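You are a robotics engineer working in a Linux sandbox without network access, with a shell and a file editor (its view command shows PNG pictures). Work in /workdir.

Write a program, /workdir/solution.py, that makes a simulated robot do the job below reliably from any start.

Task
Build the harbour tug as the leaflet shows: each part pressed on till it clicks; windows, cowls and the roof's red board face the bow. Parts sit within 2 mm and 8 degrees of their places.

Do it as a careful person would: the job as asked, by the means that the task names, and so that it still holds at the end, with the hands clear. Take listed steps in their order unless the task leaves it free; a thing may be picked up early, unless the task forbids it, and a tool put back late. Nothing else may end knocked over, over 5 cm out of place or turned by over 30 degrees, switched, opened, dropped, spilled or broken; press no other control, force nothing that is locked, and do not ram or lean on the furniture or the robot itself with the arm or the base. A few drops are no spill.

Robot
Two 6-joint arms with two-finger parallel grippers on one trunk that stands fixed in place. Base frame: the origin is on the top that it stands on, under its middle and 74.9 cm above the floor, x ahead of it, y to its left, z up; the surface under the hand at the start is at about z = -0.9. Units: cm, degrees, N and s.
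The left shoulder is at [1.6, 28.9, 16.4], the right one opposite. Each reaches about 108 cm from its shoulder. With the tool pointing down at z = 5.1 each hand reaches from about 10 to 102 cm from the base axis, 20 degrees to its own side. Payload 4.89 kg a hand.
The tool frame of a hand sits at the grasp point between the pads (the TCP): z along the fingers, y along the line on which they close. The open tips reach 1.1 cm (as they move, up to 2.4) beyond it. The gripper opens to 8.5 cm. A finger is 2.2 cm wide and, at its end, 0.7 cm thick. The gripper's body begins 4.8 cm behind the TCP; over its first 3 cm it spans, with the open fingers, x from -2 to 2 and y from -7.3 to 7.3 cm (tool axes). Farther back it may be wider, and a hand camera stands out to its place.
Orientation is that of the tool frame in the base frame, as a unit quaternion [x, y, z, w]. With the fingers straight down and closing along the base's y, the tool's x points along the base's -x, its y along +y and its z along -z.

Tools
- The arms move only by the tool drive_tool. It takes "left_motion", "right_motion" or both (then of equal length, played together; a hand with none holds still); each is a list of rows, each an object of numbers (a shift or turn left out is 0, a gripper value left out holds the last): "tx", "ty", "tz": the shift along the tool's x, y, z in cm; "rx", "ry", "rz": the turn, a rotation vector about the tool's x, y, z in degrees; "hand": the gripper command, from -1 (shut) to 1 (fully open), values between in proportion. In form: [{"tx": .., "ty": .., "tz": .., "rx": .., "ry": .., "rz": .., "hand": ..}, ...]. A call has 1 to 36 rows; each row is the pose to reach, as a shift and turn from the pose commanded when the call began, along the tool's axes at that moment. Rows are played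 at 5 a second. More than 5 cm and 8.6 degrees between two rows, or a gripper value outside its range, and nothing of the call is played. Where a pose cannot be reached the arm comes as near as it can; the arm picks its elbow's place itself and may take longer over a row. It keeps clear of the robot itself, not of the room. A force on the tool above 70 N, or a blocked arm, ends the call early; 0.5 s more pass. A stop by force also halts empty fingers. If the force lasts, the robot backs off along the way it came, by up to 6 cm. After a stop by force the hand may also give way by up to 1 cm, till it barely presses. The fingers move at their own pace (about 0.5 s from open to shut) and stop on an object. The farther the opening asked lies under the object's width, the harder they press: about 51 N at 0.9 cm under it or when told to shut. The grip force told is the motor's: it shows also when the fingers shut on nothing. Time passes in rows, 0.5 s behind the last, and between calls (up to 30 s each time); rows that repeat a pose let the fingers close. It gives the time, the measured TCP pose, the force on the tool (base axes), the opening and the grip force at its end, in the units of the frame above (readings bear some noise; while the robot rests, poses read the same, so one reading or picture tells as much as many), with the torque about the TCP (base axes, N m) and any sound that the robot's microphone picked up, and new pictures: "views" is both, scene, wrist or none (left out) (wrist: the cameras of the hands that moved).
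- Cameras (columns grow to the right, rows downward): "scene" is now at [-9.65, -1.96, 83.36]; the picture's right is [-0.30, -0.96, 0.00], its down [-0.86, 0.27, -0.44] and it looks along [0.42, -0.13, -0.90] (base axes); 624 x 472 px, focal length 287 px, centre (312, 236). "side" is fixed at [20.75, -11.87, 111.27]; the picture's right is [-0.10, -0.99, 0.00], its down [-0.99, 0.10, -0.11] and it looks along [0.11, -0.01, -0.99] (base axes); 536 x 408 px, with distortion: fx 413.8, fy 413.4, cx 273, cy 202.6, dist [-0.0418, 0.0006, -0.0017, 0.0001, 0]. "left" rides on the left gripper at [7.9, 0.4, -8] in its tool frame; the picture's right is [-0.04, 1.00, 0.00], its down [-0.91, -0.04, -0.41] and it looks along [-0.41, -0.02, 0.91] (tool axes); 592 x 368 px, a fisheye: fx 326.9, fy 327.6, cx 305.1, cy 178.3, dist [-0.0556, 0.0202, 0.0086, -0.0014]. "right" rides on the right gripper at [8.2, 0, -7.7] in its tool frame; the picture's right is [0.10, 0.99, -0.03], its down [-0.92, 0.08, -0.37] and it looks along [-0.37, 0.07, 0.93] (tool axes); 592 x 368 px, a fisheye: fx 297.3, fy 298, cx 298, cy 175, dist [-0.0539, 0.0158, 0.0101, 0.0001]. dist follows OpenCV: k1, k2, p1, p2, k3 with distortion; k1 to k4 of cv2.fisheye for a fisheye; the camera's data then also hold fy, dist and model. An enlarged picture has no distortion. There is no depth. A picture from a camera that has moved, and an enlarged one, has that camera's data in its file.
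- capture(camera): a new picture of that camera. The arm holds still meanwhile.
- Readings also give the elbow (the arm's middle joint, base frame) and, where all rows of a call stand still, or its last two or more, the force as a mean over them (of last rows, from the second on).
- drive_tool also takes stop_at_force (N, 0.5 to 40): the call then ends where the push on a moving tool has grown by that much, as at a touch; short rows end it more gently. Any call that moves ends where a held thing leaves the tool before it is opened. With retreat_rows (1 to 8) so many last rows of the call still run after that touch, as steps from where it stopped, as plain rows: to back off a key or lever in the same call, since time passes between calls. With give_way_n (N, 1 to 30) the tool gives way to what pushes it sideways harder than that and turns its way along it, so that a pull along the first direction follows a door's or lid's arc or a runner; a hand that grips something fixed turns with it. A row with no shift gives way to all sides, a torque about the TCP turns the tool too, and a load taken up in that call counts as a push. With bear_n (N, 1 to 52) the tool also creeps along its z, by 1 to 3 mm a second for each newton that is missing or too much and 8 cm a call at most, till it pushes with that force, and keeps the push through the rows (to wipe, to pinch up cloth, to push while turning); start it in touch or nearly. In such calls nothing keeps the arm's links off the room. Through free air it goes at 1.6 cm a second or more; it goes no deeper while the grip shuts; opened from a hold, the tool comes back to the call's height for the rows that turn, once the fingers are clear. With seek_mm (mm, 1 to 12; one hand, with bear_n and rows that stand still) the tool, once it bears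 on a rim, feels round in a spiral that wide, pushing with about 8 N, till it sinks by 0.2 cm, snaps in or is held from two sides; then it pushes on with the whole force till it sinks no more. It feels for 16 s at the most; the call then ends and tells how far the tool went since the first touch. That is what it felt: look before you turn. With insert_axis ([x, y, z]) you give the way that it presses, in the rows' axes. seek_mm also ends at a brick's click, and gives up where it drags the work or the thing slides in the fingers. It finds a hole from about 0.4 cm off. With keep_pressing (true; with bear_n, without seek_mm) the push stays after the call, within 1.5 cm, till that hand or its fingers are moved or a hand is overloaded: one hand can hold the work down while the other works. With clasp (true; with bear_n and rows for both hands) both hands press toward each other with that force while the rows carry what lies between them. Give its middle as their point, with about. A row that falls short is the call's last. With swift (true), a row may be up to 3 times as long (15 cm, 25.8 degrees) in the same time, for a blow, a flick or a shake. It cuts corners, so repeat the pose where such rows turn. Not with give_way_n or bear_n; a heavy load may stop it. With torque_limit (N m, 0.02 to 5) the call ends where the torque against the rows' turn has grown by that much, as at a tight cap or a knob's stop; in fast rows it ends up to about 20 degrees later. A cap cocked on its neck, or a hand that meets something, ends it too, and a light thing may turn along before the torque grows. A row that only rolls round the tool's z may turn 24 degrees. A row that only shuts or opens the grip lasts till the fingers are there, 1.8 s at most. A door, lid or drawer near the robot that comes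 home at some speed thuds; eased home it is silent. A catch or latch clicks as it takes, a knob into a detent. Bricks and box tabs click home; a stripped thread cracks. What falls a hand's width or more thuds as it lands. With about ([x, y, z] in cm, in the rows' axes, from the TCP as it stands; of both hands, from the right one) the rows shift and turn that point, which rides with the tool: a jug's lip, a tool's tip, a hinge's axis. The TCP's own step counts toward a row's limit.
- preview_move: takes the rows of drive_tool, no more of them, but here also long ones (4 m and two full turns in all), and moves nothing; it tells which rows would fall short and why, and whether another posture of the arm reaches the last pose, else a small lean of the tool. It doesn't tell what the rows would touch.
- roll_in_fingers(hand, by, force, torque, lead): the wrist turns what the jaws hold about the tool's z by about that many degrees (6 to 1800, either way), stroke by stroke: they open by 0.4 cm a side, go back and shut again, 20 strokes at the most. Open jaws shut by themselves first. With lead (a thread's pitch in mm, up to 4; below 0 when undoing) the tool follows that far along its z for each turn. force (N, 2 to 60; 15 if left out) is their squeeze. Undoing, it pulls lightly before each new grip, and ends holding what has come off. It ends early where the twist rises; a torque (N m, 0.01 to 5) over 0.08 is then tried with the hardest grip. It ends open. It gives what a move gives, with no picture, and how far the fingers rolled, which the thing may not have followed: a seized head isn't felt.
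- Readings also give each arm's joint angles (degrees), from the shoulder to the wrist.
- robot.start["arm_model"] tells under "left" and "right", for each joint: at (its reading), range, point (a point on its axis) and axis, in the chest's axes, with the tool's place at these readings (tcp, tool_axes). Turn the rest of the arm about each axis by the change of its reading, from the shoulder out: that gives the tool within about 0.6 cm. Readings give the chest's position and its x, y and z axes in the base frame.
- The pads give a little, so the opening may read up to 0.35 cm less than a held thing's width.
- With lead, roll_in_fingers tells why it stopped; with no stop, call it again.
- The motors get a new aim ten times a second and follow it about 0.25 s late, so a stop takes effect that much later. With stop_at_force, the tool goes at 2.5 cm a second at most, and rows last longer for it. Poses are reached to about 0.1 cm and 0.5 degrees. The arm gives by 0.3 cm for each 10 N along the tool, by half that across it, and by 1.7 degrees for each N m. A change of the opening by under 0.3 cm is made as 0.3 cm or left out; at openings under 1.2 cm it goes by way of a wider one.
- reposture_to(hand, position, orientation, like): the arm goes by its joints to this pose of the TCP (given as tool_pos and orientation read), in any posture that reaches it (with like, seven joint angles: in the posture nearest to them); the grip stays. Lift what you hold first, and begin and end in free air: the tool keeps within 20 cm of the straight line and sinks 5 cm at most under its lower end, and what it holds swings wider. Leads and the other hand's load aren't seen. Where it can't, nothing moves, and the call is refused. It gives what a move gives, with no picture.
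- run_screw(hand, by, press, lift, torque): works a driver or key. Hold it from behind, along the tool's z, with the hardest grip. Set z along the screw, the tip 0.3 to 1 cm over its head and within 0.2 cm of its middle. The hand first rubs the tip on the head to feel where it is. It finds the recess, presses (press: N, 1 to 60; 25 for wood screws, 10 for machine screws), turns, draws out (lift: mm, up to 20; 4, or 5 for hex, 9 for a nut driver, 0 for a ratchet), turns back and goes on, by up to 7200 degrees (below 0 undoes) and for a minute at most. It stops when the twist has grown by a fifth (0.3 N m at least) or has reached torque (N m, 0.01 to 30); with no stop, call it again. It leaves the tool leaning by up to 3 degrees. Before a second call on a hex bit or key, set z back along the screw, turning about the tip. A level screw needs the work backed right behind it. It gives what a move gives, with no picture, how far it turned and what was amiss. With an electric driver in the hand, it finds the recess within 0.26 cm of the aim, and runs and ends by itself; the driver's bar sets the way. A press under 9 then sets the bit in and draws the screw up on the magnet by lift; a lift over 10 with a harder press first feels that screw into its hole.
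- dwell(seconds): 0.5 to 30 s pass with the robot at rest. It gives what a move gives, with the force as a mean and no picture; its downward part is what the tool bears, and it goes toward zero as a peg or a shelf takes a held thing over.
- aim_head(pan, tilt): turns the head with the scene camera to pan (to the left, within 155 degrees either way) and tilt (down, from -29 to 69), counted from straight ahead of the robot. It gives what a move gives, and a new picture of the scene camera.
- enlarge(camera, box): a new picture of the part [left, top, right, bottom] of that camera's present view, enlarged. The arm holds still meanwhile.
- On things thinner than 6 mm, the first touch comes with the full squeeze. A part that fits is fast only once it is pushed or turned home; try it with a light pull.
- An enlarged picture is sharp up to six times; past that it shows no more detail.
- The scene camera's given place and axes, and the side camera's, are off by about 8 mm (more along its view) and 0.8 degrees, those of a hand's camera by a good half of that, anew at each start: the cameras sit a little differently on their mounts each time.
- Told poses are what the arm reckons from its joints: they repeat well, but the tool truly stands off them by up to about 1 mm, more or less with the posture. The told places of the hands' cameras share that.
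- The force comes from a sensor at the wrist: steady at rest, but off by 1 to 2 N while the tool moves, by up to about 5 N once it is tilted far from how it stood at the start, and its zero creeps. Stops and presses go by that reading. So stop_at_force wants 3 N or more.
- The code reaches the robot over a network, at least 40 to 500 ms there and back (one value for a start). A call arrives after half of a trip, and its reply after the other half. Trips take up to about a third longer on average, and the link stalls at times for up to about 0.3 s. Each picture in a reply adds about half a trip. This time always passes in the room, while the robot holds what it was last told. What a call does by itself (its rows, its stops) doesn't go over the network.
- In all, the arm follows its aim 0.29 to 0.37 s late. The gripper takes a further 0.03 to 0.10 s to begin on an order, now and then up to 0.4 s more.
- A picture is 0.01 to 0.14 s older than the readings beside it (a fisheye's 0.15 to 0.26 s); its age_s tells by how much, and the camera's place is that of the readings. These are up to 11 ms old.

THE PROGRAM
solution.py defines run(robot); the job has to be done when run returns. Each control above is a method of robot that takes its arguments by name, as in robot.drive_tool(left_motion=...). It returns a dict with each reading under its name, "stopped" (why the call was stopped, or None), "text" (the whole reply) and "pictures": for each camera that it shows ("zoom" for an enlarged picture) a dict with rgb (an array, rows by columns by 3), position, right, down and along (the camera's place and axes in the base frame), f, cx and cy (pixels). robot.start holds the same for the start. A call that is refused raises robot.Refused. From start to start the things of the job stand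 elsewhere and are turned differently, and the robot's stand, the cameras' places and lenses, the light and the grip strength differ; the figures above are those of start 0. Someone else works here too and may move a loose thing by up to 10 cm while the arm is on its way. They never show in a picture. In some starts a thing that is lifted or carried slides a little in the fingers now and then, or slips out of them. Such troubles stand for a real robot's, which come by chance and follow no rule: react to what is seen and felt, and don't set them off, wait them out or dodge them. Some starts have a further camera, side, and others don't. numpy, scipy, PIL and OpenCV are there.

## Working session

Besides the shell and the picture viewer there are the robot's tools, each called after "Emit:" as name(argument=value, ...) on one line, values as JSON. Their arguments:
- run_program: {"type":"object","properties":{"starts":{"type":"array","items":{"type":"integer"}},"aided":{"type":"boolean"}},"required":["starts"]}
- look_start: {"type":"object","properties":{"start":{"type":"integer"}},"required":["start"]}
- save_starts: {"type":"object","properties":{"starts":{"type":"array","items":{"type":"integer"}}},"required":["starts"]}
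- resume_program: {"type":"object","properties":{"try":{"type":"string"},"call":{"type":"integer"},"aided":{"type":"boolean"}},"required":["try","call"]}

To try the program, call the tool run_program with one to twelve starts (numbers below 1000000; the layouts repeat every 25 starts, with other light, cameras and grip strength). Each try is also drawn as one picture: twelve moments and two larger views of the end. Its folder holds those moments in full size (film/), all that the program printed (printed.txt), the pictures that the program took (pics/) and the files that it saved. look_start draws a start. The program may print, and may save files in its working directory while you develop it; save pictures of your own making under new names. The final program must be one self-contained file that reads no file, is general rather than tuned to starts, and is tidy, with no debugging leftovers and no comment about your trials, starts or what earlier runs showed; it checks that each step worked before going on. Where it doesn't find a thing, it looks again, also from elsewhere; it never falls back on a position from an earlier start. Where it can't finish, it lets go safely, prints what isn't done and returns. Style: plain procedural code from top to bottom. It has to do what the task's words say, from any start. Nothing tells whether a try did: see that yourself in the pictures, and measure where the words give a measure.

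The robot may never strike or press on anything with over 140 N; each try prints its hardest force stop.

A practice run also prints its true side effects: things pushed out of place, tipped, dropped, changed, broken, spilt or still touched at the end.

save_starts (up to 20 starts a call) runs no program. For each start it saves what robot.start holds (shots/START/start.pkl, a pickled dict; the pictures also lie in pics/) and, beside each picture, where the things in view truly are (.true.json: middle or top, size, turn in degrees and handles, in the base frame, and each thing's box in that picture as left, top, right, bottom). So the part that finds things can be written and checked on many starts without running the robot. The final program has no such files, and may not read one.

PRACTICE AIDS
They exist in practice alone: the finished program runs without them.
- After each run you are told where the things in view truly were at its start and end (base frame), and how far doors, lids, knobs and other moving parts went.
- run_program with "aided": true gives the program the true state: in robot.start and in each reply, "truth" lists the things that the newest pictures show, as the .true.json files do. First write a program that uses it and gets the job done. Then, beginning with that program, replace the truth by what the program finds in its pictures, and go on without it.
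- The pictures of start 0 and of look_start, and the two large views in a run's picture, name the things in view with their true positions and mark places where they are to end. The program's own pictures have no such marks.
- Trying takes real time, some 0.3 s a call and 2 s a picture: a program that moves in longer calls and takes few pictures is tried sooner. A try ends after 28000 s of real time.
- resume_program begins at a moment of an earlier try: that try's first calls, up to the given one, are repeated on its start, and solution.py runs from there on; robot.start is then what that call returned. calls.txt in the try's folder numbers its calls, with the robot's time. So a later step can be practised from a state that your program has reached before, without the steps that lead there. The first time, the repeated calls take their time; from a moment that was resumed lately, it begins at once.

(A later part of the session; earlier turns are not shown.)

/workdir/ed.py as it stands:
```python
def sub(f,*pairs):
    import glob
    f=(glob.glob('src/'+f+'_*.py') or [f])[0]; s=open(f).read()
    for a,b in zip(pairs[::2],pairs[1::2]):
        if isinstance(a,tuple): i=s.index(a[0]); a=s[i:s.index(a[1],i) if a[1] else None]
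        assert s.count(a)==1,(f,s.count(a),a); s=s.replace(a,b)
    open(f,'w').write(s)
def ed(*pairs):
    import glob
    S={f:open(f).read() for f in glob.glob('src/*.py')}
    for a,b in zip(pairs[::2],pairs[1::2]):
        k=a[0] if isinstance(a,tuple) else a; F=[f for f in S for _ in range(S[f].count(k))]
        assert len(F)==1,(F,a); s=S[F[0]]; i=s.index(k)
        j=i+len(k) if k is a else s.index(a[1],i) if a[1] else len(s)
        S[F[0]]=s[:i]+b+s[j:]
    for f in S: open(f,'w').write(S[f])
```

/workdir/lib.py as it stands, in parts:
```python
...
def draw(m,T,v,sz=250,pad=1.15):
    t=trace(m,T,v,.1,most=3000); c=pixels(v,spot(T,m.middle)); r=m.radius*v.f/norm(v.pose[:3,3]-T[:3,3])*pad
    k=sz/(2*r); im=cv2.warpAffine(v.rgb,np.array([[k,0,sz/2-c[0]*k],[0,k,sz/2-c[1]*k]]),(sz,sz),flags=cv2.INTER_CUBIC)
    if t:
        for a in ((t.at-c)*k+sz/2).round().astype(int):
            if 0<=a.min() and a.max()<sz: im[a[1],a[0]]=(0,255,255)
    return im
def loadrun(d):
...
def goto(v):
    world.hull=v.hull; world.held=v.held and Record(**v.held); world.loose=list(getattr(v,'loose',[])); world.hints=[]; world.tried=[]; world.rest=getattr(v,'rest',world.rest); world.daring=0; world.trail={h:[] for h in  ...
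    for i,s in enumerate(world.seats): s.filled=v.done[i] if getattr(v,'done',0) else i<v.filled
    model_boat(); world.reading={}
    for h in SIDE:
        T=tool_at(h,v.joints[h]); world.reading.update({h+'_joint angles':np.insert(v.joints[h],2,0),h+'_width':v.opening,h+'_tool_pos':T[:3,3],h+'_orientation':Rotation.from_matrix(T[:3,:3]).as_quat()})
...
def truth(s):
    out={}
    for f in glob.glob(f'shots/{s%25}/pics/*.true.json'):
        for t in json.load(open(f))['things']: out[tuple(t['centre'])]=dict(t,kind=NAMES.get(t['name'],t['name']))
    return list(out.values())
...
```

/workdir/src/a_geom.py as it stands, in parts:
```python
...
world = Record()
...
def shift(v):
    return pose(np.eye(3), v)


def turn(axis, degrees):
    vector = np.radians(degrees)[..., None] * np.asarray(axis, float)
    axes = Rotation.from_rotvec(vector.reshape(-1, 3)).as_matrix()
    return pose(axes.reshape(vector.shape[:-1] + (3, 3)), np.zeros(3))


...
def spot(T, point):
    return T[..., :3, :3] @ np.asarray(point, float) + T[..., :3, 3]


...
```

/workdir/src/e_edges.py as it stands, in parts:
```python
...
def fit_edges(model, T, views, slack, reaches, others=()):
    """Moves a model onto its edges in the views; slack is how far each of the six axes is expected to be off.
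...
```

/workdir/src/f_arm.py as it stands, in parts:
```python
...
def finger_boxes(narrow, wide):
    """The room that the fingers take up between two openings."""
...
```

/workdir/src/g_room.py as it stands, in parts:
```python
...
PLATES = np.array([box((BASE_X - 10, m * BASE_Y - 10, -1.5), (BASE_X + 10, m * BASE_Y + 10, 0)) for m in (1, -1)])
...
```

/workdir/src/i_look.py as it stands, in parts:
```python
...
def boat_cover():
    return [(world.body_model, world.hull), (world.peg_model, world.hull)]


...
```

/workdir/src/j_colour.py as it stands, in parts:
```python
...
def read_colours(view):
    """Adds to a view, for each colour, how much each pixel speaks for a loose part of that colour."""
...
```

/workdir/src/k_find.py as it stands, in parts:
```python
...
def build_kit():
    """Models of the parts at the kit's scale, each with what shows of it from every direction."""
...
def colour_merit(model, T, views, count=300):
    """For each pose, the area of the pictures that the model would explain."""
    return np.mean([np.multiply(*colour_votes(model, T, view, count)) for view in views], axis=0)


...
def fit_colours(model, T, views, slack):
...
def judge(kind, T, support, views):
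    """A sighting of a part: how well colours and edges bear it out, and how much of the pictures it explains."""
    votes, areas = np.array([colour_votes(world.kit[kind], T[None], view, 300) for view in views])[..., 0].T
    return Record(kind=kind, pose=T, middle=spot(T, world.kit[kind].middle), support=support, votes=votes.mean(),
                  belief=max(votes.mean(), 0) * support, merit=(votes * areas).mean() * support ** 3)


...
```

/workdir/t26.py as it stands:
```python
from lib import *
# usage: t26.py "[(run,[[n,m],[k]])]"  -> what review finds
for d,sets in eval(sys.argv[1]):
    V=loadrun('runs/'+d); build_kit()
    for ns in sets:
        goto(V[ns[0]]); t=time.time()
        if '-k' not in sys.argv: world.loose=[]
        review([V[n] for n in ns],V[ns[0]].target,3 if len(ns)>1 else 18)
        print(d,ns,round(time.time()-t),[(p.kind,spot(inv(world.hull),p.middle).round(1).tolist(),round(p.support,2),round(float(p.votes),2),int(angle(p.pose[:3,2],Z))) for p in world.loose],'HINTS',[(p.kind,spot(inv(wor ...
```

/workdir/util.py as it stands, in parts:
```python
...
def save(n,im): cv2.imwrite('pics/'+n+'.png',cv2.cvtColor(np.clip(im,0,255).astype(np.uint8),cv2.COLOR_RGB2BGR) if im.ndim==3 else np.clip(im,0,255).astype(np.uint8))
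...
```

```bash
cd /workdir && cat src/j_colour.py src/k_find.py
```

```text
# ---------------------------------------------------------------- colours, and the bench

# Colours as tints, taken against the grey of the pegs: red against green, blue against green, and brightness.
# The last two figures are how much hue and brightness scatter.
TINTS = {
    'table': (-.115, -.07, -.4, .035, .22), 'wood': (.13, -.22, -.1, .03, .22), 'plate': (-.02, .04, -.7, .025, .35),
    'deck': (.12, -.31, -.33, .03, .33), 'water': (-.14, .055, -.24, .04, .28), 'peg': (0, -.01, -.1, .025, .26),
    'black': (.01, 0, -1.15, .035, .36), 'slate': (-.035, .03, -.45, .025, .3),
    'white': (.03, -.05, .19, .03, .25), 'red': (.51, -.06, -.55, .045, .33), 'green': (-.17, -.17, -.8, .055, .32),
    'lime': (-.41, -.3, -.6, .045, .28), 'rope': (.1, -.27, -.25, .03, .33), 'brown': (.26, -.22, -.75, .04, .32),
    'orange': (.35, -.35, -.24, .045, .3), 'teak': (.28, -.2, -.6, .055, .3), 'glass': (.1, -.06, -1.2, .12, .36),
    'yellow': (.16, -.47, -.2, .03, .3), 'brass': (.16, -.45, -.6, .04, .37), 'amber': (.33, -.44, -.5, .045, .33)}
COLOURS = list(TINTS)
HIDDEN = len(COLOURS)
SRGB_TOE, MAP_STEP = 14., .2
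MAP_POINTS = np.stack(np.meshgrid(np.arange(-30, 42, MAP_STEP), np.arange(-60, 72, MAP_STEP), [0.]), -1)[:, :, 0]


def tint(rgb, hand):
    is_clipped, rgb = rgb > 245, np.float32(1.08 * (rgb + SRGB_TOE) / (world.grey[hand] + SRGB_TOE))
    rgb = np.where(is_clipped, rgb.max(-1, keepdims=True), rgb)
    hue = np.log(rgb[..., ::2] / rgb[..., 1:2])
    return np.concatenate([hue / np.sqrt(1 + 2 * np.square(hue).sum(-1, keepdims=True)), np.log(rgb.mean(-1, keepdims=True).clip(0, 1.4))], -1)


def likeness(tints, colour):
    """How well tints match a colour, from 0 to 1. Strong colours scatter more, most of all in hue."""
    (a, b), strength = unit(colour[:2]), norm(colour[:2])
    axes = np.array([(a, b, 0), (-b, a, 0), Z]).T / (colour[3] + .06 * strength, colour[3] + .3 * strength ** 2, colour[4])
    distance = np.square((tints - np.float32(colour[:3])) @ np.float32(axes)).sum(-1)
    return 1 / (1 + np.square(distance / 8))


def typical_tint(tints, colour):
    """A surface's colour as these samples show it; known so, it scatters less."""
    alike = tints[likeness(tints, colour) > .3]
    if len(alike) < 200:
        return colour
    r, b, g = np.median(alike, axis=0)
    return r, b, g - .08, .016, colour[4]


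def peg_grey(views):
    tops = carry(world.hull, world.peg_model.skin[world.peg_model.normal[:, 2] > .99])
    samples = []
    for view in views:
        at = pixels(view, tops)
        samples.append(sample(view.rgb, at[None])[0][((at > 0) & (at < len(view.rgb))).all(1)])
    return np.median(np.vstack(samples), axis=0)


def paint(image, view, points, value):
    """Fills the outline of a convex solid in a picture."""
    local = carry(inv(view.pose), points)
    if (local[:, 2] > 3).any():
        at = to_pixels(view, local[local[:, 2] > 3])
        cv2.fillConvexPoly(image, cv2.convexHull(at.clip(-3e4, 3e4).round().astype(np.int32)), value)


def disc(diameter):
    return cv2.getStructuringElement(cv2.MORPH_ELLIPSE, (int(diameter) | 1,) * 2)


def robot_mask(view):
    mask = np.zeros(view.rgb.shape[:2], np.uint8)
    for corners in carry(np.concatenate([view.tool @ finger_boxes(view.opening, view.opening), TRUNK]), CORNERS):
        paint(mask, view, corners, 1)
    for hand, q in view.joints.items():
        for middle, radius in zip(ball_middles(hand, link_frames(hand, q)), BALLS[:, 4]):
            if spot(inv(view.pose), middle)[2] > radius + 4:
                paint(mask, view, middle + radius * DIRECTIONS, 1)
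    return mask


def survey_map(views, height):
    """The tints in the views, laid on a level plane: a stack of maps with the bench's x along the columns."""
    maps = []
    for view in views:
        at = pixels(view, carry(world.bench, MAP_POINTS + height * Z))
        seen = ((at > 0) & (at < len(view.rgb) - 1)).all(-1) & (sample(robot_mask(view), at) == 0)
        tints = tint(sample(cv2.GaussianBlur(view.rgb, (0, 0), 1.5), at), view.hand)
        maps.append(np.where(seen[..., None], tints, np.nan).astype(np.float32))
    return np.array(maps)


def best_rectangle(evidence, low, high):
    """The frame and the corners of the slightly turned rectangle that holds the most evidence; low to high is surely inside."""
    best = (-np.inf,)
    core = ((np.array([low, high]) - MAP_POINTS[0, 0, :2]) / MAP_STEP).astype(int)
    for yaw in np.arange(-8, 8, .2):
        turned_map = sample(np.nan_to_num(evidence), (carry(turn(Z, yaw), MAP_POINTS) - MAP_POINTS[0, 0]) / MAP_STEP)
        sums = turned_map[core[0, 1]:core[1, 1]].sum(0).cumsum(), turned_map[:, core[0, 0]:core[1, 0]].sum(1).cumsum()
        ends = 1 + np.array([(s[:a].argmin(), b + s[b:].argmax()) for s, a, b in zip(sums, *core)]).T
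        total = turned_map[ends[0, 1]:ends[1, 1], ends[0, 0]:ends[1, 0]].sum()
        if total > best[0]:
            best = total, world.bench @ turn(Z, yaw), *(MAP_POINTS[0, 0, :2] + (ends - .5) * MAP_STEP)
    return best[1:]


def map_bench(views):
    """Finds the board, the leaflet and any other large thing on the table."""
    top = -DECK_HEIGHT * world.scale
    table, shown = top - BOARD_HEIGHT, {}
    for name, height in (('wood', top), ('table', table)):
        maps = survey_map(views, height)
        world.tints[name] = typical_tint(maps[:, ::4, ::4].reshape(-1, 3), TINTS[name])
        shown[name] = likeness(maps, (*world.tints[name][:3], .025, .3))
    points = carry(world.bench, MAP_POINTS + table * Z)
    in_open = point_gaps(points, world.hull @ world.hull_boxes[[-len(HULL_PEGS) - 1]])[..., 0] > 3
    frame, low, high = best_rectangle((np.fmin.reduce(shown['wood']) - .4) * in_open, (-4, -34), (16, 34))
    world.board = frame @ box((*low, table), (*high, top))
    bare = np.where(point_gaps(points, world.board[None])[..., 0] < .6, 1, np.fmax.reduce(shown['table']))
    frame, low, high = best_rectangle((.5 - bare) * (np.abs(MAP_POINTS[..., 0] - 24.5) < 5), (26.5, -10), (29, 10))
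    leaflet = frame @ leaflet_boxes(np.array([low[0], high[1], table]), np.array([*low, table]))
    bare[point_gaps(points, frame @ box([(*low, -9)], [(60, high[1], 0)]))[..., 0] < 3] = 1
    large = cv2.morphologyEx(np.uint8(bare < .5), cv2.MORPH_OPEN, disc(7 / MAP_STEP))
    clutter = []
    for row in range(0, len(large), 10):
        columns = np.flatnonzero(np.diff(np.r_[0, large[row:row + 10].mean(0) > .3, 0])).reshape(-1, 2)
        clutter += [box(MAP_POINTS[row, a] + table * Z, MAP_POINTS[row, b - 1] + (MAP_STEP, 10 * MAP_STEP, table + 4)) for a, b in columns]
    world.room.update(board=world.board[None], leaflet=leaflet, clutter=world.bench @ np.reshape(clutter, (-1, 4, 4)))


def outlined(view, scene):
    """Where outlines show on the boat's plain white tops: that is all that gives a white part away there."""
    tops = np.zeros(view.rgb.shape[:2], np.uint16)
    for number, (colour, points) in enumerate(scene):
        paint(tops, view, points, 0)
        paint(tops, view, points[points[:, 2] > points[:, 2].max() - .1], number * (colour == 'white'))
    tops[robot_mask(view) > 0] = 0
    plain = ((tops > 0) & (cv2.morphologyEx(tops, cv2.MORPH_GRADIENT, disc(1.3 * view.density + 12)) == 0))[::2, ::2]
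    rise = cv2.morphologyEx(cv2.blur(view.tints[..., 2], (2, 2)), cv2.MORPH_GRADIENT, np.ones((3, 3)))
    ridge = cv2.morphologyEx(rise, cv2.MORPH_TOPHAT, np.ones((5, 5)))
    lines = plain & (ridge > max(.016, 6 * np.median(np.r_[0, ridge[plain]])))
    return cv2.morphologyEx(np.uint8(lines), cv2.MORPH_CLOSE, disc(1.6 * view.density))


def read_colours(view):
    """Adds to a view, for each colour, how much each pixel speaks for a loose part of that colour."""
    scene = [('plate', corners) for corners in carry(PLATES, CORNERS)] + [('wood', carry(world.board, CORNERS))]
    scene += [(colour, carry(world.hull, points)) for colour, points in world.hull_model.solids]
    expected = np.zeros(view.rgb.shape[:2], np.uint8)
    for corners in carry(np.concatenate([world.room['leaflet'], world.room['clutter'] @ box((-1, -1, -1), (1, 1, -.5))]), CORNERS):
        paint(expected, view, corners, HIDDEN)
    for colour, points in scene:
        paint(expected, view, points, COLOURS.index(colour))
    expected[robot_mask(view) > 0] = HIDDEN
    expected = expected[::2, ::2]
    view.tints = tint(cv2.GaussianBlur(view.rgb, (0, 0), 1)[::2, ::2], view.hand)
    view.density = view.f / view.pose[2, 3] / 2
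    spread = np.ones((2 * int(.25 * view.density) + 1,) * 2, np.uint8)
    view.strange = np.float32(expected != HIDDEN)
    for number in np.unique(expected[expected != HIDDEN]):
        colour, there = world.tints[COLOURS[number]], expected == number
        if COLOURS[number] in ('table', 'wood', 'plate'):
            colour = typical_tint(view.tints[there], colour)
        view.strange = np.minimum(view.strange, 1 - likeness(view.tints, colour) * cv2.dilate(np.uint8(there), spread))
    view.strange = np.maximum(view.strange, outlined(view, scene))
    alike = np.array([likeness(view.tints, world.tints[name]) for name in COLOURS])
    view.votes = np.pad(alike * (view.strange + .1 * (expected != HIDDEN)) - (1 - alike) * np.where(expected == HIDDEN, .2, .6), ((0, 0), (1, 1), (1, 1)))


# ---------------------------------------------------------------- finding the parts

ALL_TURNS = pose(Rotation.from_quat(RANDOM.normal(size=(6000, 4))).as_matrix(), np.zeros(3))


def resting_poses(model, is_round):
    """The ways in which a shape can lie on a level floor, with its middle over the origin."""
    hull, centre, poses = ConvexHull(model.corners), model.skin.mean(0), []
    faces = np.unique(hull.equations.round(3), axis=0)
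    for face in faces[np.argsort(-(faces[:, :3] @ centre + faces[:, 3]))]:
        T = swing(face[:3], -Z)
        corners = carry(T, model.corners - centre)
        foot = ConvexHull(corners[corners[:, 2] < corners[:, 2].min() + .025, :2], qhull_options='QJ')
        known = any(abs(angle(T[2, :3], Z) - angle(U[2, :3], Z)) < 16 if is_round else angle(T[2, :3], U[2, :3]) < 16 for U in poses)
        if foot.equations[:, 2].max() < .1 * corners[:, 2].min() and not known:
            poses.append(shift(-spot(T, model.middle) * (1, 1, 0) - carry(T, model.corners)[:, 2].min() * Z) @ T)
    return np.array(poses)


def build_kit():
    """Models of the parts at the kit's scale, each with what shows of it from every direction."""
    world.kit = {}
    for kind, (solids, marks, symmetry) in KIT.items():
        model = world.kit[kind] = build_model(solids + marks, world.scale)
        model.colour = np.array([COLOURS.index(solids[0][0] if colour == 'hole' else colour) for colour, _ in model.solids])[model.skin_solid]
        model.rests = resting_poses(model, symmetry == 0)
        weights = np.maximum(DIRECTIONS @ model.normal[:800].T, 0)
        for weight, direction in zip(weights, DIRECTIONS):
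            k = np.flatnonzero(weight)
            weight[k] *= cast(model, 200 * direction, model.skin[k] + .01 * model.normal[k]).min(1) > 1
        shares = weights.cumsum(1) / weights.sum(1, keepdims=True)
        model.shown = np.array([np.searchsorted(share, (np.arange(300) * .618034 + .001) % 1) for share in shares])
        model.shown_area = weights.mean(1) * model.area


def colour_votes(model, T, view, count):
    """For each pose, the mean vote of the pixels that the model would cover, and the area that it would show."""
    local = inv(view.pose) @ T
    side = (np.einsum('nij,ni->nj', local[:, :3, :3], -spot(local, model.middle)) @ DIRECTIONS.T).argmax(1)
    k = model.shown[side, :count]
    at = (to_pixels(view, carry(local, model.skin[k])) / 2 + 1.5).astype(int).clip(0, view.votes.shape[1] - 1)
    return view.votes[model.colour[k], at[..., 1], at[..., 0]].mean(1), model.shown_area[side]


def colour_merit(model, T, views, count=300):
    """For each pose, the area of the pictures that the model would explain."""
    return np.mean([np.multiply(*colour_votes(model, T, view, count)) for view in views], axis=0)


def floor_height(points):
    """The height of what a thing would lie on at each of the points."""
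    heights = np.full(len(points), world.board[2, 3] - BOARD_HEIGHT / 2)
    built = [seat.pose @ part_boxes(seat.kind) for seat in world.seats if seat.filled]
    boxes = np.concatenate([world.board[None], world.hull @ np.concatenate([world.hull_boxes, *built])])
    boxes = near_boxes(points, 99 * Z, boxes) if len(points) else boxes
    tops = boxes[:, 2, 3] + np.abs(boxes[:, 2, :3]).sum(1)
    for into, top in zip(inv(boxes), tops):
        over = np.abs(carry(into, points * (1, 1, 0) + (top - .05) * Z)).max(1) < 1
        heights[over] = np.maximum(heights[over], top)
    return heights


def on_level(view, at, heights):
    """The points at given heights that show at given pixels."""
    rays = np.c_[(at - view.centre) / view.f, np.ones(len(at))] @ view.pose[:3, :3].T
    return view.pose[:3, 3] + rays * ((heights - view.pose[2, 3]) / rays[:, 2])[..., None]


def first_guesses(kind, views, target, radius):
    """Poses, far enough apart, in which a part of this kind would explain something in the views."""
    model, view = world.kit[kind], views[0]
    size = np.ptp(model.corners, axis=0).min()
    step = max(round(.2 * size * view.density), 1)
    votes = cv2.blur(view.votes[np.unique(model.colour), 1:-1, 1:-1].max(0), (step + 1, step + 1))[::step, ::step]
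    at = 2. * step * np.argwhere(cv2.morphologyEx(votes, cv2.MORPH_CLOSE, np.ones((5, 5))) > .35)[:, ::-1]
    floors = floor_height(on_level(view, at, world.hull[2, 3] - 3))
    for level in world.hull[2, 3] + np.array([1, 3.7, 7.4]):
        under = floor_height(on_level(view, at, level))
        floors = np.where(np.abs(under + 1 - level) < 1.5, under, floors)
    points = on_level(view, at, floors + 1)
    near = (apart(points, target) < radius) & (point_gaps(points, world.room['bench']).min(1) > .5)
    near &= (points[:, 0] > -5) & (carry(inv(world.bench), points)[:, 1] < 65)
    at, floors = at[near], floors[near]
    if len(at) == 0:
        return []
    poses, votes = [], []
    for rest, yaw in product(model.rests, range(0, 360, 10 if model.radius > 3.5 else 20)):
        height = spot(rest, model.middle)[2]
        T = shift(on_level(view, at, floors + height) - height * Z) @ (turn(Z, yaw) @ rest)
        vote = np.multiply(*colour_votes(model, T, view, 20))
        best = np.argsort(-vote)[:100]
        poses.append(T[best])
        votes.append(vote[best])
    T = np.concatenate(poses)[np.argsort(-np.concatenate(votes))[:3000]]
    if len(views) > 1:
        rays = unit(spot(T[:800], model.middle) - view.pose[:3, 3])
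        T = np.concatenate([shift(depth * rays) @ T[:800] for depth in (-1, -.5, 0, .5, 1)])
    merit, guesses = colour_merit(model, T, views, 60), []
    while len(guesses) < 6 and merit.max() > .15 * model.shown_area.mean():
        guesses.append(T[merit.argmax()])
        merit[norm(spot(T, model.middle) - spot(guesses[-1], model.middle), axis=1) < size] = 0
    return guesses


def fit_colours(model, T, views, slack):
    for scale in (1, .7, .5, .3):
        steps = RANDOM.normal(size=(120, 6)) * slack * scale
        steps[0] = 0
        merit = colour_merit(model, nudge(steps, spot(T, model.middle)) @ T, views, 160)
        T = nudge(steps[np.argsort(-merit)[:8]].mean(0), spot(T, model.middle)) @ T
    return T


def judge(kind, T, support, views):
    """A sighting of a part: how well colours and edges bear it out, and how much of the pictures it explains."""
    votes, areas = np.array([colour_votes(world.kit[kind], T[None], view, 300) for view in views])[..., 0].T
    return Record(kind=kind, pose=T, middle=spot(T, world.kit[kind].middle), support=support, votes=votes.mean(),
                  belief=max(votes.mean(), 0) * support, merit=(votes * areas).mean() * support ** 3)


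def turned_from(kind, T, U):
    """By how much poses of a part differ in their turn, leaving out turns that make no difference."""
    round_axis = angle(T[..., :3, 0], U[:3, 0])
    round_axis = (0, round_axis, np.minimum(round_axis, 180 - round_axis))[KIT[kind][2]]
    return np.maximum(angle(T[..., :3, 2], U[:3, 2]), round_axis)


def is_on_seat(part, seat):
    home = world.hull @ seat.pose
    return norm((part.pose - home)[:3, 3]) < .45 and turned_from(seat.kind, part.pose, home) < 10


def rest_angles(kind, T):
    """By how much a part leans from each of its ways of lying."""
    ups = world.kit[kind].rests[:, 2, :3]
    return angle(ups, T[2, :3]) if KIT[kind][2] else np.abs(angle(ups, Z) - angle(T[2, :3], Z))


def fit_from(kind, poses, views, slack, count):
    """Fits of a part that begin at those of the given poses that suit the colours best."""
    model, sightings = world.kit[kind], []
    merit = colour_merit(model, poses, views, 120)
    least = max(.4 * merit.max(), 0)
    for _ in range(count):
        if merit.max() <= least:
            break
        T = poses[merit.argmax()]
        merit[turned_from(kind, poses, T) < 22] = 0
        merit[angle(poses[:, 2, :3], T[2, :3]) < 30] *= .85
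        T, support = fit_edges(model, fit_colours(model, T, views, slack), views, np.maximum(slack, .04), (.35,))
        if support > .45:
            sightings.append(judge(kind, *fit_edges(model, T, views, np.maximum(slack, .04), (.18,)), views))
    return sightings


def fit_part(kind, T, views):
    """The best fit of a part near a rough pose: at rest on a level floor or, failing that, leaning on something."""
    model, is_close = world.kit[kind], len(views) > 1
    level, free = np.array((.15, .15, .1, .02, .02, .1)), np.array((.2, .2, .3, .12, .12, .12))

    def worth(sighting):
        corners = carry(sighting.pose, model.corners)
        gap = (corners[:, 2] - floor_height(corners)).min()
        return sighting.merit * np.clip(1.2 - abs(gap), .6, 1) * (1 if rest_angles(kind, sighting.pose).min() < 6 else .85)

    best = judge(kind, fit_colours(model, T, views, free if is_close else level), .01, views)
    rests = np.concatenate(turn(Z, np.arange(0, 360, 6))[:, None] @ model.rests)
    floors = np.unique(floor_height(best.middle + CORNERS).round(2))
    rests = np.concatenate([shift((*best.middle[:2], floor)) @ rests for floor in floors])
    best = max([best] + fit_from(kind, rests, views, level, 7 if is_close else 3), key=worth)
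    for turns in np.split(ALL_TURNS, 3) * is_close:
        if best.votes > .3 and best.support < .75:
            turns = shift(best.middle - spot(turns, model.middle) + .3 * RANDOM.normal(size=(len(turns), 3))) @ turns
            best = max([best] + fit_from(kind, turns, views, free, 8), key=worth)
        if .3 < best.support:
            ways = best.pose @ turn(Z, np.arange(0, 360, 90 if KIT[kind][2] == 1 else 360))
            best = max([best] + [judge(kind, *fit_edges(model, way, views, free, (.25, .15)), views) for way in ways], key=worth)
        if best.support < .4:
            break
    return best


def window_match(T, views):
    """For each of four ways round, how well the dark patches on the wheelhouse's walls match its windows."""
    pattern, dark = np.array([(1, 1, 1), (1, 1, -1), (-1, -1, -1), (-1, 1, 1)]), np.zeros((4, 3))
    patches = np.array([[(2.14, y + dy, z + dz) for dy, dz in product(np.linspace(-.25, .25, 5), repeat=2)]
                        for z, y in product((.7, 1.75), (-1.3, 0, 1.3))]) * world.scale
    for view, k in product(views, range(4)):
        wall = T @ turn(Z, 90 * k)
        facing = wall[:3, 0] @ unit(view.pose[:3, 3] - spot(wall, patches[1, 0]))
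        if facing > .25:
            below, pane = np.log(sample(view.rgb, pixels(view, carry(wall, patches)))[..., 0].mean(1) + 3).reshape(2, 3)
            dark[k] += (facing - .2) * np.clip((below - pane - .06) / .12, -1, 1)
    return np.array([(np.roll(pattern, k, 0) * dark).sum() for k in range(4)])


def claim(part, views):
    """Takes the pixels that a part covers out of the votes."""
    for view in views:
        mask = np.zeros(view.rgb.shape[:2], np.uint8)
        for _, points in world.kit[part.kind].solids:
            paint(mask, view, carry(part.pose, points), 1)
        mask = np.pad(cv2.dilate(mask[::2, ::2], np.ones((3, 3))), 1) > 0
        view.votes[:, mask] = np.minimum(view.votes[:, mask] / 3, 0)


def seated_part(views, target, radius):
    """A list with the next part in it, if close views show its edges where it would stand on its peg."""
    seat = next(seat for seat in world.seats if not seat.filled)
    T = shift(.15 * Z) @ world.hull @ seat.pose
    if len(views) == 1 or apart(T[:3, 3], target) > radius:
        return []
    T, support = fit_edges(world.kit[seat.kind], T, views, (.1, .1, .15, .05, .05, .03), (.3, .18), boat_cover())
    part = judge(seat.kind, T, support, views)
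    return [part] if support > .5 and part.votes > 0 and is_on_seat(part, seat) else []


def recognise(views, target, radius):
    """The loose parts that the views show near a target, and hints of more: their colours, without their edges.

    The sighting that explains most goes first.
    """
    kinds = sorted({seat.kind for seat in world.seats if not seat.filled})
    found = seated_part(views, target, radius)
    for part in found:
        claim(part, views)
    for _ in range(2):
        guesses = [Record(kind=kind, pose=T, support=None) for kind in kinds for T in first_guesses(kind, views, target, radius)]
        hints = []
        while guesses:
            sightings = [judge(guess.kind, guess.pose, guess.support or 1.1, views) for guess in guesses]
            k = np.argmax([sighting.merit for sighting in sightings])
            guess, best = guesses.pop(k), sightings[k]
            if guess.support is None and best.votes > .15:
                guesses.append(fit_part(guess.kind, guess.pose, views))
            elif guess.support and best.votes > .25 and best.support > .45:
                found.append(best)
                claim(best, views)
            elif best.votes > .25:
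                model = world.kit[best.kind]
                around = shift(spot(turn(Z, np.arange(0, 360, 45)), 1.5 * model.radius * X)) @ best.pose
                best.votes -= np.maximum(colour_votes(model, around, views[0], 100)[0], 0).mean() * 2
                hints.append(best)
    return found, hints
```

```bash
cd /workdir && export OMP_NUM_THREADS=1; rm -f pics/a.png; python vw.py runs/034_start121 420 '[137,138,139,140,141,165]' raw >/dev/null; python t26.py "[('034_start121',[[137,138],[140,141],[165,166],[192,193]])]"
```

```text
034_start121 [137, 138] 3 [] HINTS []
034_start121 [140, 141] 2 [] HINTS []
034_start121 [165, 166] 3 [] HINTS []
034_start121 [192, 193] 2 [] HINTS []
```

View /workdir/pics/a.png

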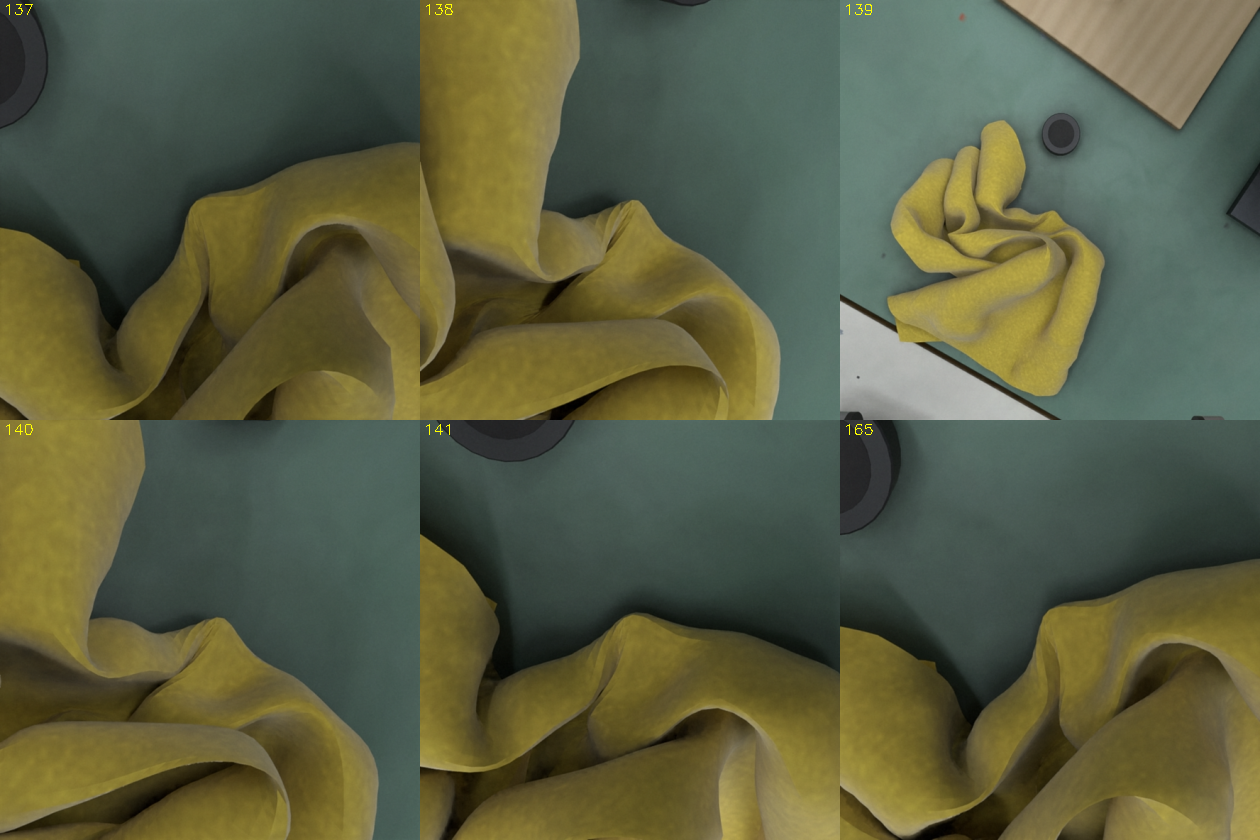

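```bash
cd /workdir && export OMP_NUM_THREADS=1; N=$(grep -B8 -E '^INSPECT green light \[ 14' runs/034_start121/out.txt | grep '^photo.*inspect.*\[ 14' | cut -d' ' -f2 | tr '\n' ','); echo $N; rm -f pics/a.png; python vw.py runs/034_start121 320 "[$N]" raw >/dev/null
```

```text
167,168,188,189,217,218,220,221,
```

View /workdir/pics/a.png

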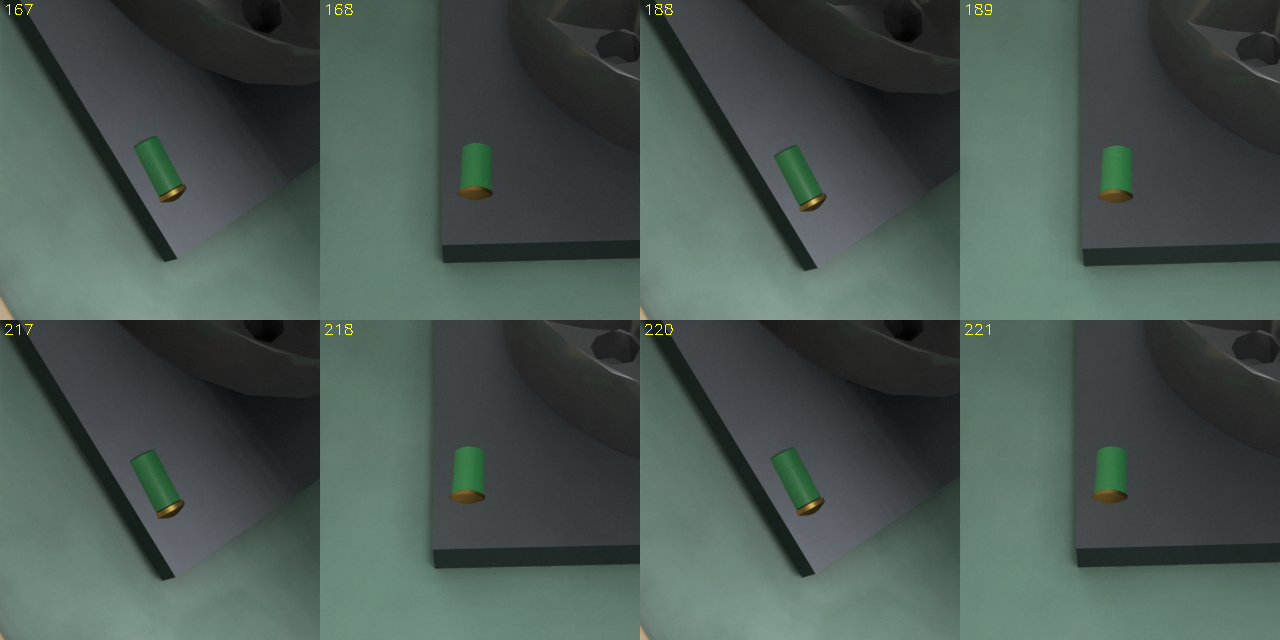

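```bash
cd /workdir && export OMP_NUM_THREADS=1; cat > t39.py <<'EOF'
from lib import *
from PIL import Image
V=loadrun('runs/034_start121'); build_kit(); goto(V[167]); vs=[V[167],V[168]]; m=world.kit['green light']
for v in vs: read_colours(v)
print('table',world.board[2,3]-.45,'plates',PLATES[1,:3,3],np.diag(PLATES[1])[:3])
T=np.array([shift((x,y,z))@turn(Z,a)@r for x in np.arange(14,16,.2) for y in np.arange(-36,-34,.2) for z in np.arange(-1.4,.4,.2) for a in range(0,360,20) for r in m.rests if abs(r[2,2])<.3])
me=colour_merit(m,T,vs,60); T=T[me.argmax()]; print(spot(T,m.middle),me.max())
free=np.array((.2,.2,.3,.12,.12,.12)); U,s=fit_edges(m,fit_colours(m,T,vs,free),vs,free,(.35,.2,.1)); p=judge('green light',U,s,vs); print(p.middle,s,p.votes,U[:3,2])
Image.fromarray(np.hstack([draw(m,U,v,400,1.5) for v in vs]+[draw(m,shift(-50*Z*0)@U,V[217],400,1.5)])).save('pics/a.png')
for s in range(25):
    for t in truth(s):
        c=np.array(t['centre'])
        if c[0]<18.5 and 16<abs(c[1])<41 and c[0]<17.2: print(s,t['kind'],c)
EOF
rm -f pics/a.png; python t39.py; grep -n 'BASE_X\b.*=\|PLATES' src/*.py
```

```text
table -1.0528937174811188 plates [  6.   -42.    -0.75] [10.   10.    0.75]
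[ 15.    -35.     -0.167] 1.3481716090661773
[ 15.111 -34.885  -0.332] 0.3586851321673964 0.3652945981852151 [-0.023  1.     0.002]
0 lifeboat [16.  23.3  0.2]
3 life raft [ 14.5 -24.8   0.4]
4 bollard [ 16.  -29.3  -0.1]
4 life raft [16.2 25.9 -0.1]
5 windlass [ 14.4 -30.8   0.7]
7 smokestack [14.8 31.7  1. ]
9 beacon [ 16.8 -16.5   0. ]
9 crown [ 5.2 24.6 -0.1]
12 smokestack [17.1 33.7  0.7]
13 windlass [ 15.9 -31.8   0.9]
13 bollard [ 15.  -23.1   0.4]
15 life raft [ 15.5 -24.9  -0.1]
18 wheelhouse [  6.3 -16.7   1.2]
19 lifeboat [ 3.4 26.2  1.1]
src/f_arm.py:7:BASE_X, BASE_Y, SHOULDER_Z = 6., 42., 16.4
src/g_room.py:23:PLATES = np.array([box((BASE_X - 10, m * BASE_Y - 10, -1.5), (BASE_X + 10, m * BASE_Y + 10, 0)) for m in (1, -1)])
src/j_colour.py:140:    scene = [('plate', corners) for corners in carry(PLATES, CORNERS)] + [('wood', carry(world.board, CORNERS))]
src/m_grasp.py:180:    room = point_gaps(spots + .5 * Z, np.concatenate([fixed, PLATES, TRUNK])).min(1) - world.kit[kind].radius
```

View /workdir/pics/a.png

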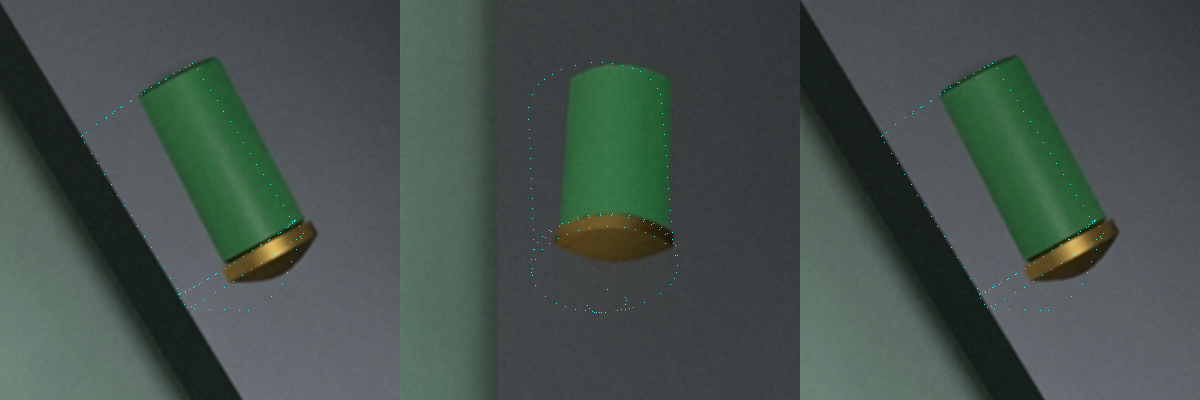

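```bash
cd /workdir && cat src/d_model.py src/e_edges.py; grep -n -A9 'def boat_cover\|def hand_cover\|def model_boat' src/i_look.py
```

```text
def faces_and_edges(points):
    """A convex solid's triangles with their planes, and its edges with the two triangles that meet there."""
    hull = ConvexHull(points)
    edges = [(*np.delete(corners, k), i, j)
             for i, corners in enumerate(hull.simplices) for k, j in enumerate(hull.neighbors[i])
             if i < j and hull.equations[i, :3] @ hull.equations[j, :3] < .9999]
    return hull.simplices, hull.equations, np.array(edges)


def cast(model, start, ends):
    """For each line from start to an end, the share of its length at which it enters each solid."""
    height = model.planes[:, :3] @ start + model.planes[:, 3]
    rate = (ends - start) @ model.planes[:, :3].T + 1e-12
    t = -height / rate
    enter = np.maximum.reduceat(np.where(rate < 0, t, -np.inf), model.first_plane, axis=1)
    leave = np.minimum.reduceat(np.where(rate > 0, t, np.inf), model.first_plane, axis=1)
    return np.where((enter < leave) & (leave > 0), enter, np.inf)


def build_model(solids, scale=1., spacing=.12):
    """Samples a shape's edges and surface, for matching it to pictures."""
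    planes, edge, skin, bounds = [], [], [], []
    patch = sum(ConvexHull(points * scale).area for _, points in solids) / 2000
    for number, (_, points) in enumerate(solids):
        points = points * scale
        triangles, faces, edges = faces_and_edges(points)
        planes.append(np.unique(faces.round(4), axis=0))
        bounds.append((points.min(0), points.max(0)))
        for a, b, i, j in edges:
            along = points[b] - points[a]
            count = int(norm(along) / spacing + RANDOM.random())
            edge += [(*points[a] + along * (k + .5) / count, *unit(along), *faces[i, :3], *faces[j, :3], number)
                     for k in range(count)]
        a, b, c = points[triangles].swapaxes(0, 1)
        area = norm(np.cross(b - a, c - a), axis=1).cumsum() / 2
        marks = np.arange(.5, area[-1] / patch)
        k = np.searchsorted(area, marks * patch)
        u, v = np.sqrt(marks * .7549 % 1)[:, None], (marks * .5698 % 1)[:, None]
        skin.append(np.c_[a[k] * (1 - u) + u * (b[k] * (1 - v) + c[k] * v), faces[k, :3], 0 * k + number])
    edge, skin = np.array(edge), RANDOM.permutation(np.vstack(skin))
    corners = np.vstack([points for _, points in solids]) * scale
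    model = Record(planes=np.vstack(planes), first_plane=np.cumsum([0] + [len(p) for p in planes[:-1]]),
                   solids=[(colour, points * scale) for colour, points in solids], bounds=np.array(bounds),
                   corners=corners[ConvexHull(corners).vertices], middle=(corners.min(0) + corners.max(0)) / 2,
                   edge=edge[:, :3], tangent=edge[:, 3:6], flanks=edge[:, 6:12].reshape(-1, 2, 3),
                   edge_solid=edge[:, 12].astype(int))
    model.radius = norm(corners - model.middle, axis=1).max()
    model.crease = angle(model.flanks[:, 0], model.flanks[:, 1]) > 35
    outside = (skin[:, :3] + .005 * skin[:, 3:6]) @ model.planes[:, :3].T + model.planes[:, 3]
    skin = skin[np.maximum.reduceat(outside, model.first_plane, axis=1).min(1) > 0]
    model.skin, model.normal, model.skin_solid = skin[:, :3], skin[:, 3:6], skin[:, 6].astype(int)
    model.area = len(skin) * patch
    return model


# ---------------------------------------------------------------- fitting models to edges

HALF = 12


def to_pixels(view, points):
    """Pixel places of points that are given in the camera's frame."""
    return points[..., :2] / np.maximum(points[..., 2:], .1) * view.f + view.centre


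def pixels(view, points):
    return to_pixels(view, (points - view.pose[:3, 3]) @ view.pose[:3, :3])


def sample(image, at):
    at = at.astype(np.float32)
    return cv2.remap(image, at[..., 0], at[..., 1], cv2.INTER_LINEAR, borderMode=cv2.BORDER_REPLICATE)


def blurred(view, sigma):
    sigma = 2 ** (round(2 * np.log2(max(sigma, 1))) / 2)
    if sigma not in view.blurs:
        view.blurs[sigma] = cv2.GaussianBlur(np.sqrt(view.rgb.astype(np.float32) + 10), (0, 0), sigma)
    return view.blurs[sigma], sigma


def trace(model, T, view, reach, others=(), most=350):
    """Edge strength in a picture along short lines across the model's visible edges.

    Each line has 2 * HALF + 1 samples and spans the reach to either side. slope tells by how many
    samples each edge moves for a nudge of the model about its middle.
    """
    local = inv(view.pose) @ T
    eye = inv(local)[:3, 3]
    facing = np.einsum('nkj,nj->nk', model.flanks, unit(eye - model.edge)) > 0
    k = np.flatnonzero(np.where(model.crease, facing.any(1), facing[:, 0] != facing[:, 1]))
    at = to_pixels(view, carry(local, model.edge[k]))
    k = k[((at > 4) & (at < np.array(view.rgb.shape[1::-1]) - 5)).all(1)]
    k = k[np.linspace(0, len(k) - 1, min(len(k), 2 * most)).astype(int)]
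    proud = model.edge[k] + .012 * unit(model.flanks[k].sum(1)) + .05 * unit(eye - model.edge[k])
    seen = cast(model, eye, proud).min(1) > 1
    for other, U in others:
        into = inv(U) @ T
        seen &= cast(other, spot(into, eye), carry(into, proud)).min(1) > 1
    k = k[seen]
    if len(k) == 0:
        return None
    points = carry(local, model.edge[k])
    at = to_pixels(view, points)
    along = unit(to_pixels(view, points + .01 * model.tangent[k] @ local[:3, :3].T) - at)
    across = along[:, ::-1] * (1, -1)
    pitch = max(reach * view.f / points[:, 2].mean() / HALF, .5)
    image, sigma = blurred(view, pitch)
    line = at[:, None] + across[:, None] * pitch * np.arange(-HALF, HALF + 1)[:, None]
    a, b, c, d = (sample(image, line + sigma * (i * across + 1.5 * j * along)[:, None])
                  for i in (1, -1) for j in (1, -1))
    contrast = np.maximum(norm(a + b - c - d, axis=2) - norm(a - b + c - d, axis=2), 0) / 2
    normal = np.c_[across, -(across * points[:, :2]).sum(1) / points[:, 2]] @ view.pose[:3, :3].T
    normal *= view.f / points[:, 2:] / pitch
    lever = (model.edge[k] - model.middle) @ T[:3, :3].T
    return Record(index=k, at=at, across=across, pitch=pitch, strength=contrast / (contrast + 1.),
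                  slope=np.c_[normal, np.cross(lever, normal)])


def nearest_edges(strength, expected, width):
    """Per line, the place of the edge that best matches the expected place, and how well it does."""
    left, mid, right = strength[:, :-2], strength[:, 1:-1], strength[:, 2:]
    place = np.arange(1 - HALF, HALF) + np.clip((right - left) / (4 * mid - 2 * left - 2 * right + 1e-6), -.5, .5)
    merit = mid * ((mid >= left) & (mid > right)) * np.exp(-.5 * ((place - expected[:, None]) / width) ** 2)
    best = np.arange(len(merit)), merit.argmax(1)
    return place[best], merit[best]


def fit_edges(model, T, views, slack, reaches, others=()):
    """Moves a model onto its edges in the views; slack is how far each of the six axes is expected to be off.

    Returns the pose and the share of the visible edges that the pictures bear out.
    """
    stiffness, total, support = np.diag(1 / np.square(slack)), np.zeros(6), 0.
    for reach in reaches:
        traces = [t for t in (trace(model, T, view, reach, others) for view in views) if t]
        if not traces:
            return T, 0.
        slope, strength = np.vstack([t.slope for t in traces]), np.vstack([t.strength for t in traces])
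        table = np.pad(strength, ((0, 0), (1, 1))).ravel()
        rows = np.arange(len(slope)) * (2 * HALF + 3)
        step, spread = np.zeros(6), inv(slope.T @ slope / len(slope) / (.3 * HALF) ** 2 + stiffness)
        for _ in range(6):
            steps = RANDOM.multivariate_normal(step, spread, 500, method='eigh', check_valid='ignore')
            steps[:2] = step, np.zeros(6)
            merit = table[np.clip(steps @ slope.T + HALF + 1.5, 0, 2 * HALF + 2).astype(np.int32) + rows].mean(1)
            merit -= .002 * np.square((steps + total) / slack).sum(1)
            elite = steps[np.argsort(-merit)[:25]]
            step = elite[0]
            spread = (elite - step).T @ (elite - step) / 40
        for width in (2, 1.5, 1.5):
            place, merit = nearest_edges(strength, slope @ step, width)
            weighted = slope.T * merit * 40 / len(slope)
            step = np.linalg.solve(weighted @ slope + stiffness, weighted @ place - stiffness @ total)
        T, total = nudge(step, spot(T, model.middle)) @ T, total + step
        support = np.minimum(merit / .25, 1).mean()
    return T, support


79:def model_boat():
80-    """Models of the boat as far as it is built: all of it, its body, and the pegs and parts that stand on the body."""
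81-    fittings = HULL_PEGS + [(colour, points + seat.pose[:3, 3] / world.scale) for seat in world.seats if seat.filled
82-                            for colour, points in KIT[seat.kind][0] + KIT[seat.kind][1] if colour != 'hole']
83-    world.hull_model = build_model(hull_solids() + fittings, world.scale, .3)
84-    world.body_model = build_model(hull_solids(), world.scale, 5)
85-    world.peg_model = build_model(fittings, world.scale)
86-    world.hull_boxes = hull_boxes()
87-
88-
89:def hand_cover(view):
90-    """What hides things from a hand's camera: the fingers, and the part between them."""
91-    faces = inv(finger_boxes(view.opening, view.opening))[:, :3]
92-    planes = np.concatenate([faces, -faces], 1).reshape(-1, 4) - (0, 0, 0, 1)
93-    cover = [(Record(planes=planes, first_plane=np.arange(0, len(planes), 6)), view.tool)]
94-    if world.held and world.held.hand == view.hand:
95-        cover.append((world.kit[world.held.kind], view.tool @ world.held.pose))
96-    return cover
97-
98-
99:def boat_cover():
100-    return [(world.body_model, world.hull), (world.peg_model, world.hull)]
101-
102-
103-def spot_hull(view, height):
104-    """The hull's rough pose, from where the bright line of its rail shows best."""
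105-    low, density, half = np.array([0, -50]), 3, 63
106-    image, seen = ground_map(view, low, (65, 50), height + RAIL_HEIGHT, density)
107-    ridges = cv2.morphologyEx(np.log(image.min(2) + 10), cv2.MORPH_TOPHAT, np.ones((5, 5))) * seen
108-    ridges = np.pad(cv2.GaussianBlur(np.minimum(ridges, .7), (0, 0), .8), half)
```

```bash
cd /workdir && export OMP_NUM_THREADS=1; cat > /tmp/e.py <<'EOF'
import sys; sys.path.insert(0,'.')
from ed import ed
ed(("def hand_cover(view):","    if world.held and world.held.hand == view.hand:"),'''def box_cover(boxes):
    """Boxes as something that can hide edges: a list of shapes with their poses."""
    faces = inv(boxes)[:, :3]
    planes = np.concatenate([faces, -faces], 1).reshape(-1, 4) - (0, 0, 0, 1)
    return [(Record(planes=planes, first_plane=np.arange(0, len(planes), 6)), np.eye(4))]


def hand_cover(view):
    """What hides things from a hand's camera: the fingers, and the part between them."""
    cover = box_cover(view.tool @ finger_boxes(view.opening, view.opening))
''',
"[(hand_cover(view)[0][0], np.eye(4))]","box_cover(finger_boxes(view.opening, view.opening))",
"hand_cover(view) + boat_cover())\n    if 0 < support","hand_cover(view) + boat_cover() + box_cover(PLATES))\n    if 0 < support",
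"    model, sightings = world.kit[kind], []\n","    model, sightings, cover = world.kit[kind], [], box_cover(PLATES)\n",
"np.maximum(slack, .04), (.35,))","np.maximum(slack, .04), (.35,), cover)",
"np.maximum(slack, .04), (.18,))","np.maximum(slack, .04), (.18,), cover)",
"""            best = max([best] + [judge(kind, *fit_edges(model, way, views, free, (.25, .15)), views) for way in ways], key=worth)""",
"""            fits = [fit_edges(model, way, views, free, (.25, .15), box_cover(PLATES)) for way in ways]
            best = max([best] + [judge(kind, *fit, views) for fit in fits], key=worth)""")
EOF
python /tmp/e.py; sed -i 's/spot(inv(world.hull),p.middle).round(1)/p.middle.round(2)/; s/spot(inv(world.hull),p.middle).round()/p.middle.round()/' t26.py; python t26.py "[('034_start121',[[167,168],[188,189],[217,218],[220,221],[219]])]"
```

```text
034_start121 [167, 168] 1 [('green light', [14.96, -34.84, -0.31], np.float64(0.8), 0.42, 88)] HINTS []
034_start121 [188, 189] 1 [('green light', [14.95, -34.87, -0.37], np.float64(0.82), 0.45, 88)] HINTS []
034_start121 [217, 218] 1 [('green light', [14.92, -34.85, -0.35], np.float64(0.8), 0.51, 88)] HINTS []
034_start121 [220, 221] 1 [('green light', [14.94, -34.85, -0.32], np.float64(0.78), 0.49, 88)] HINTS []
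034_start121 [219] 0 [('green light', [14.8, -34.63, -0.55], np.float64(0.62), 0.38, 89)] HINTS []
```

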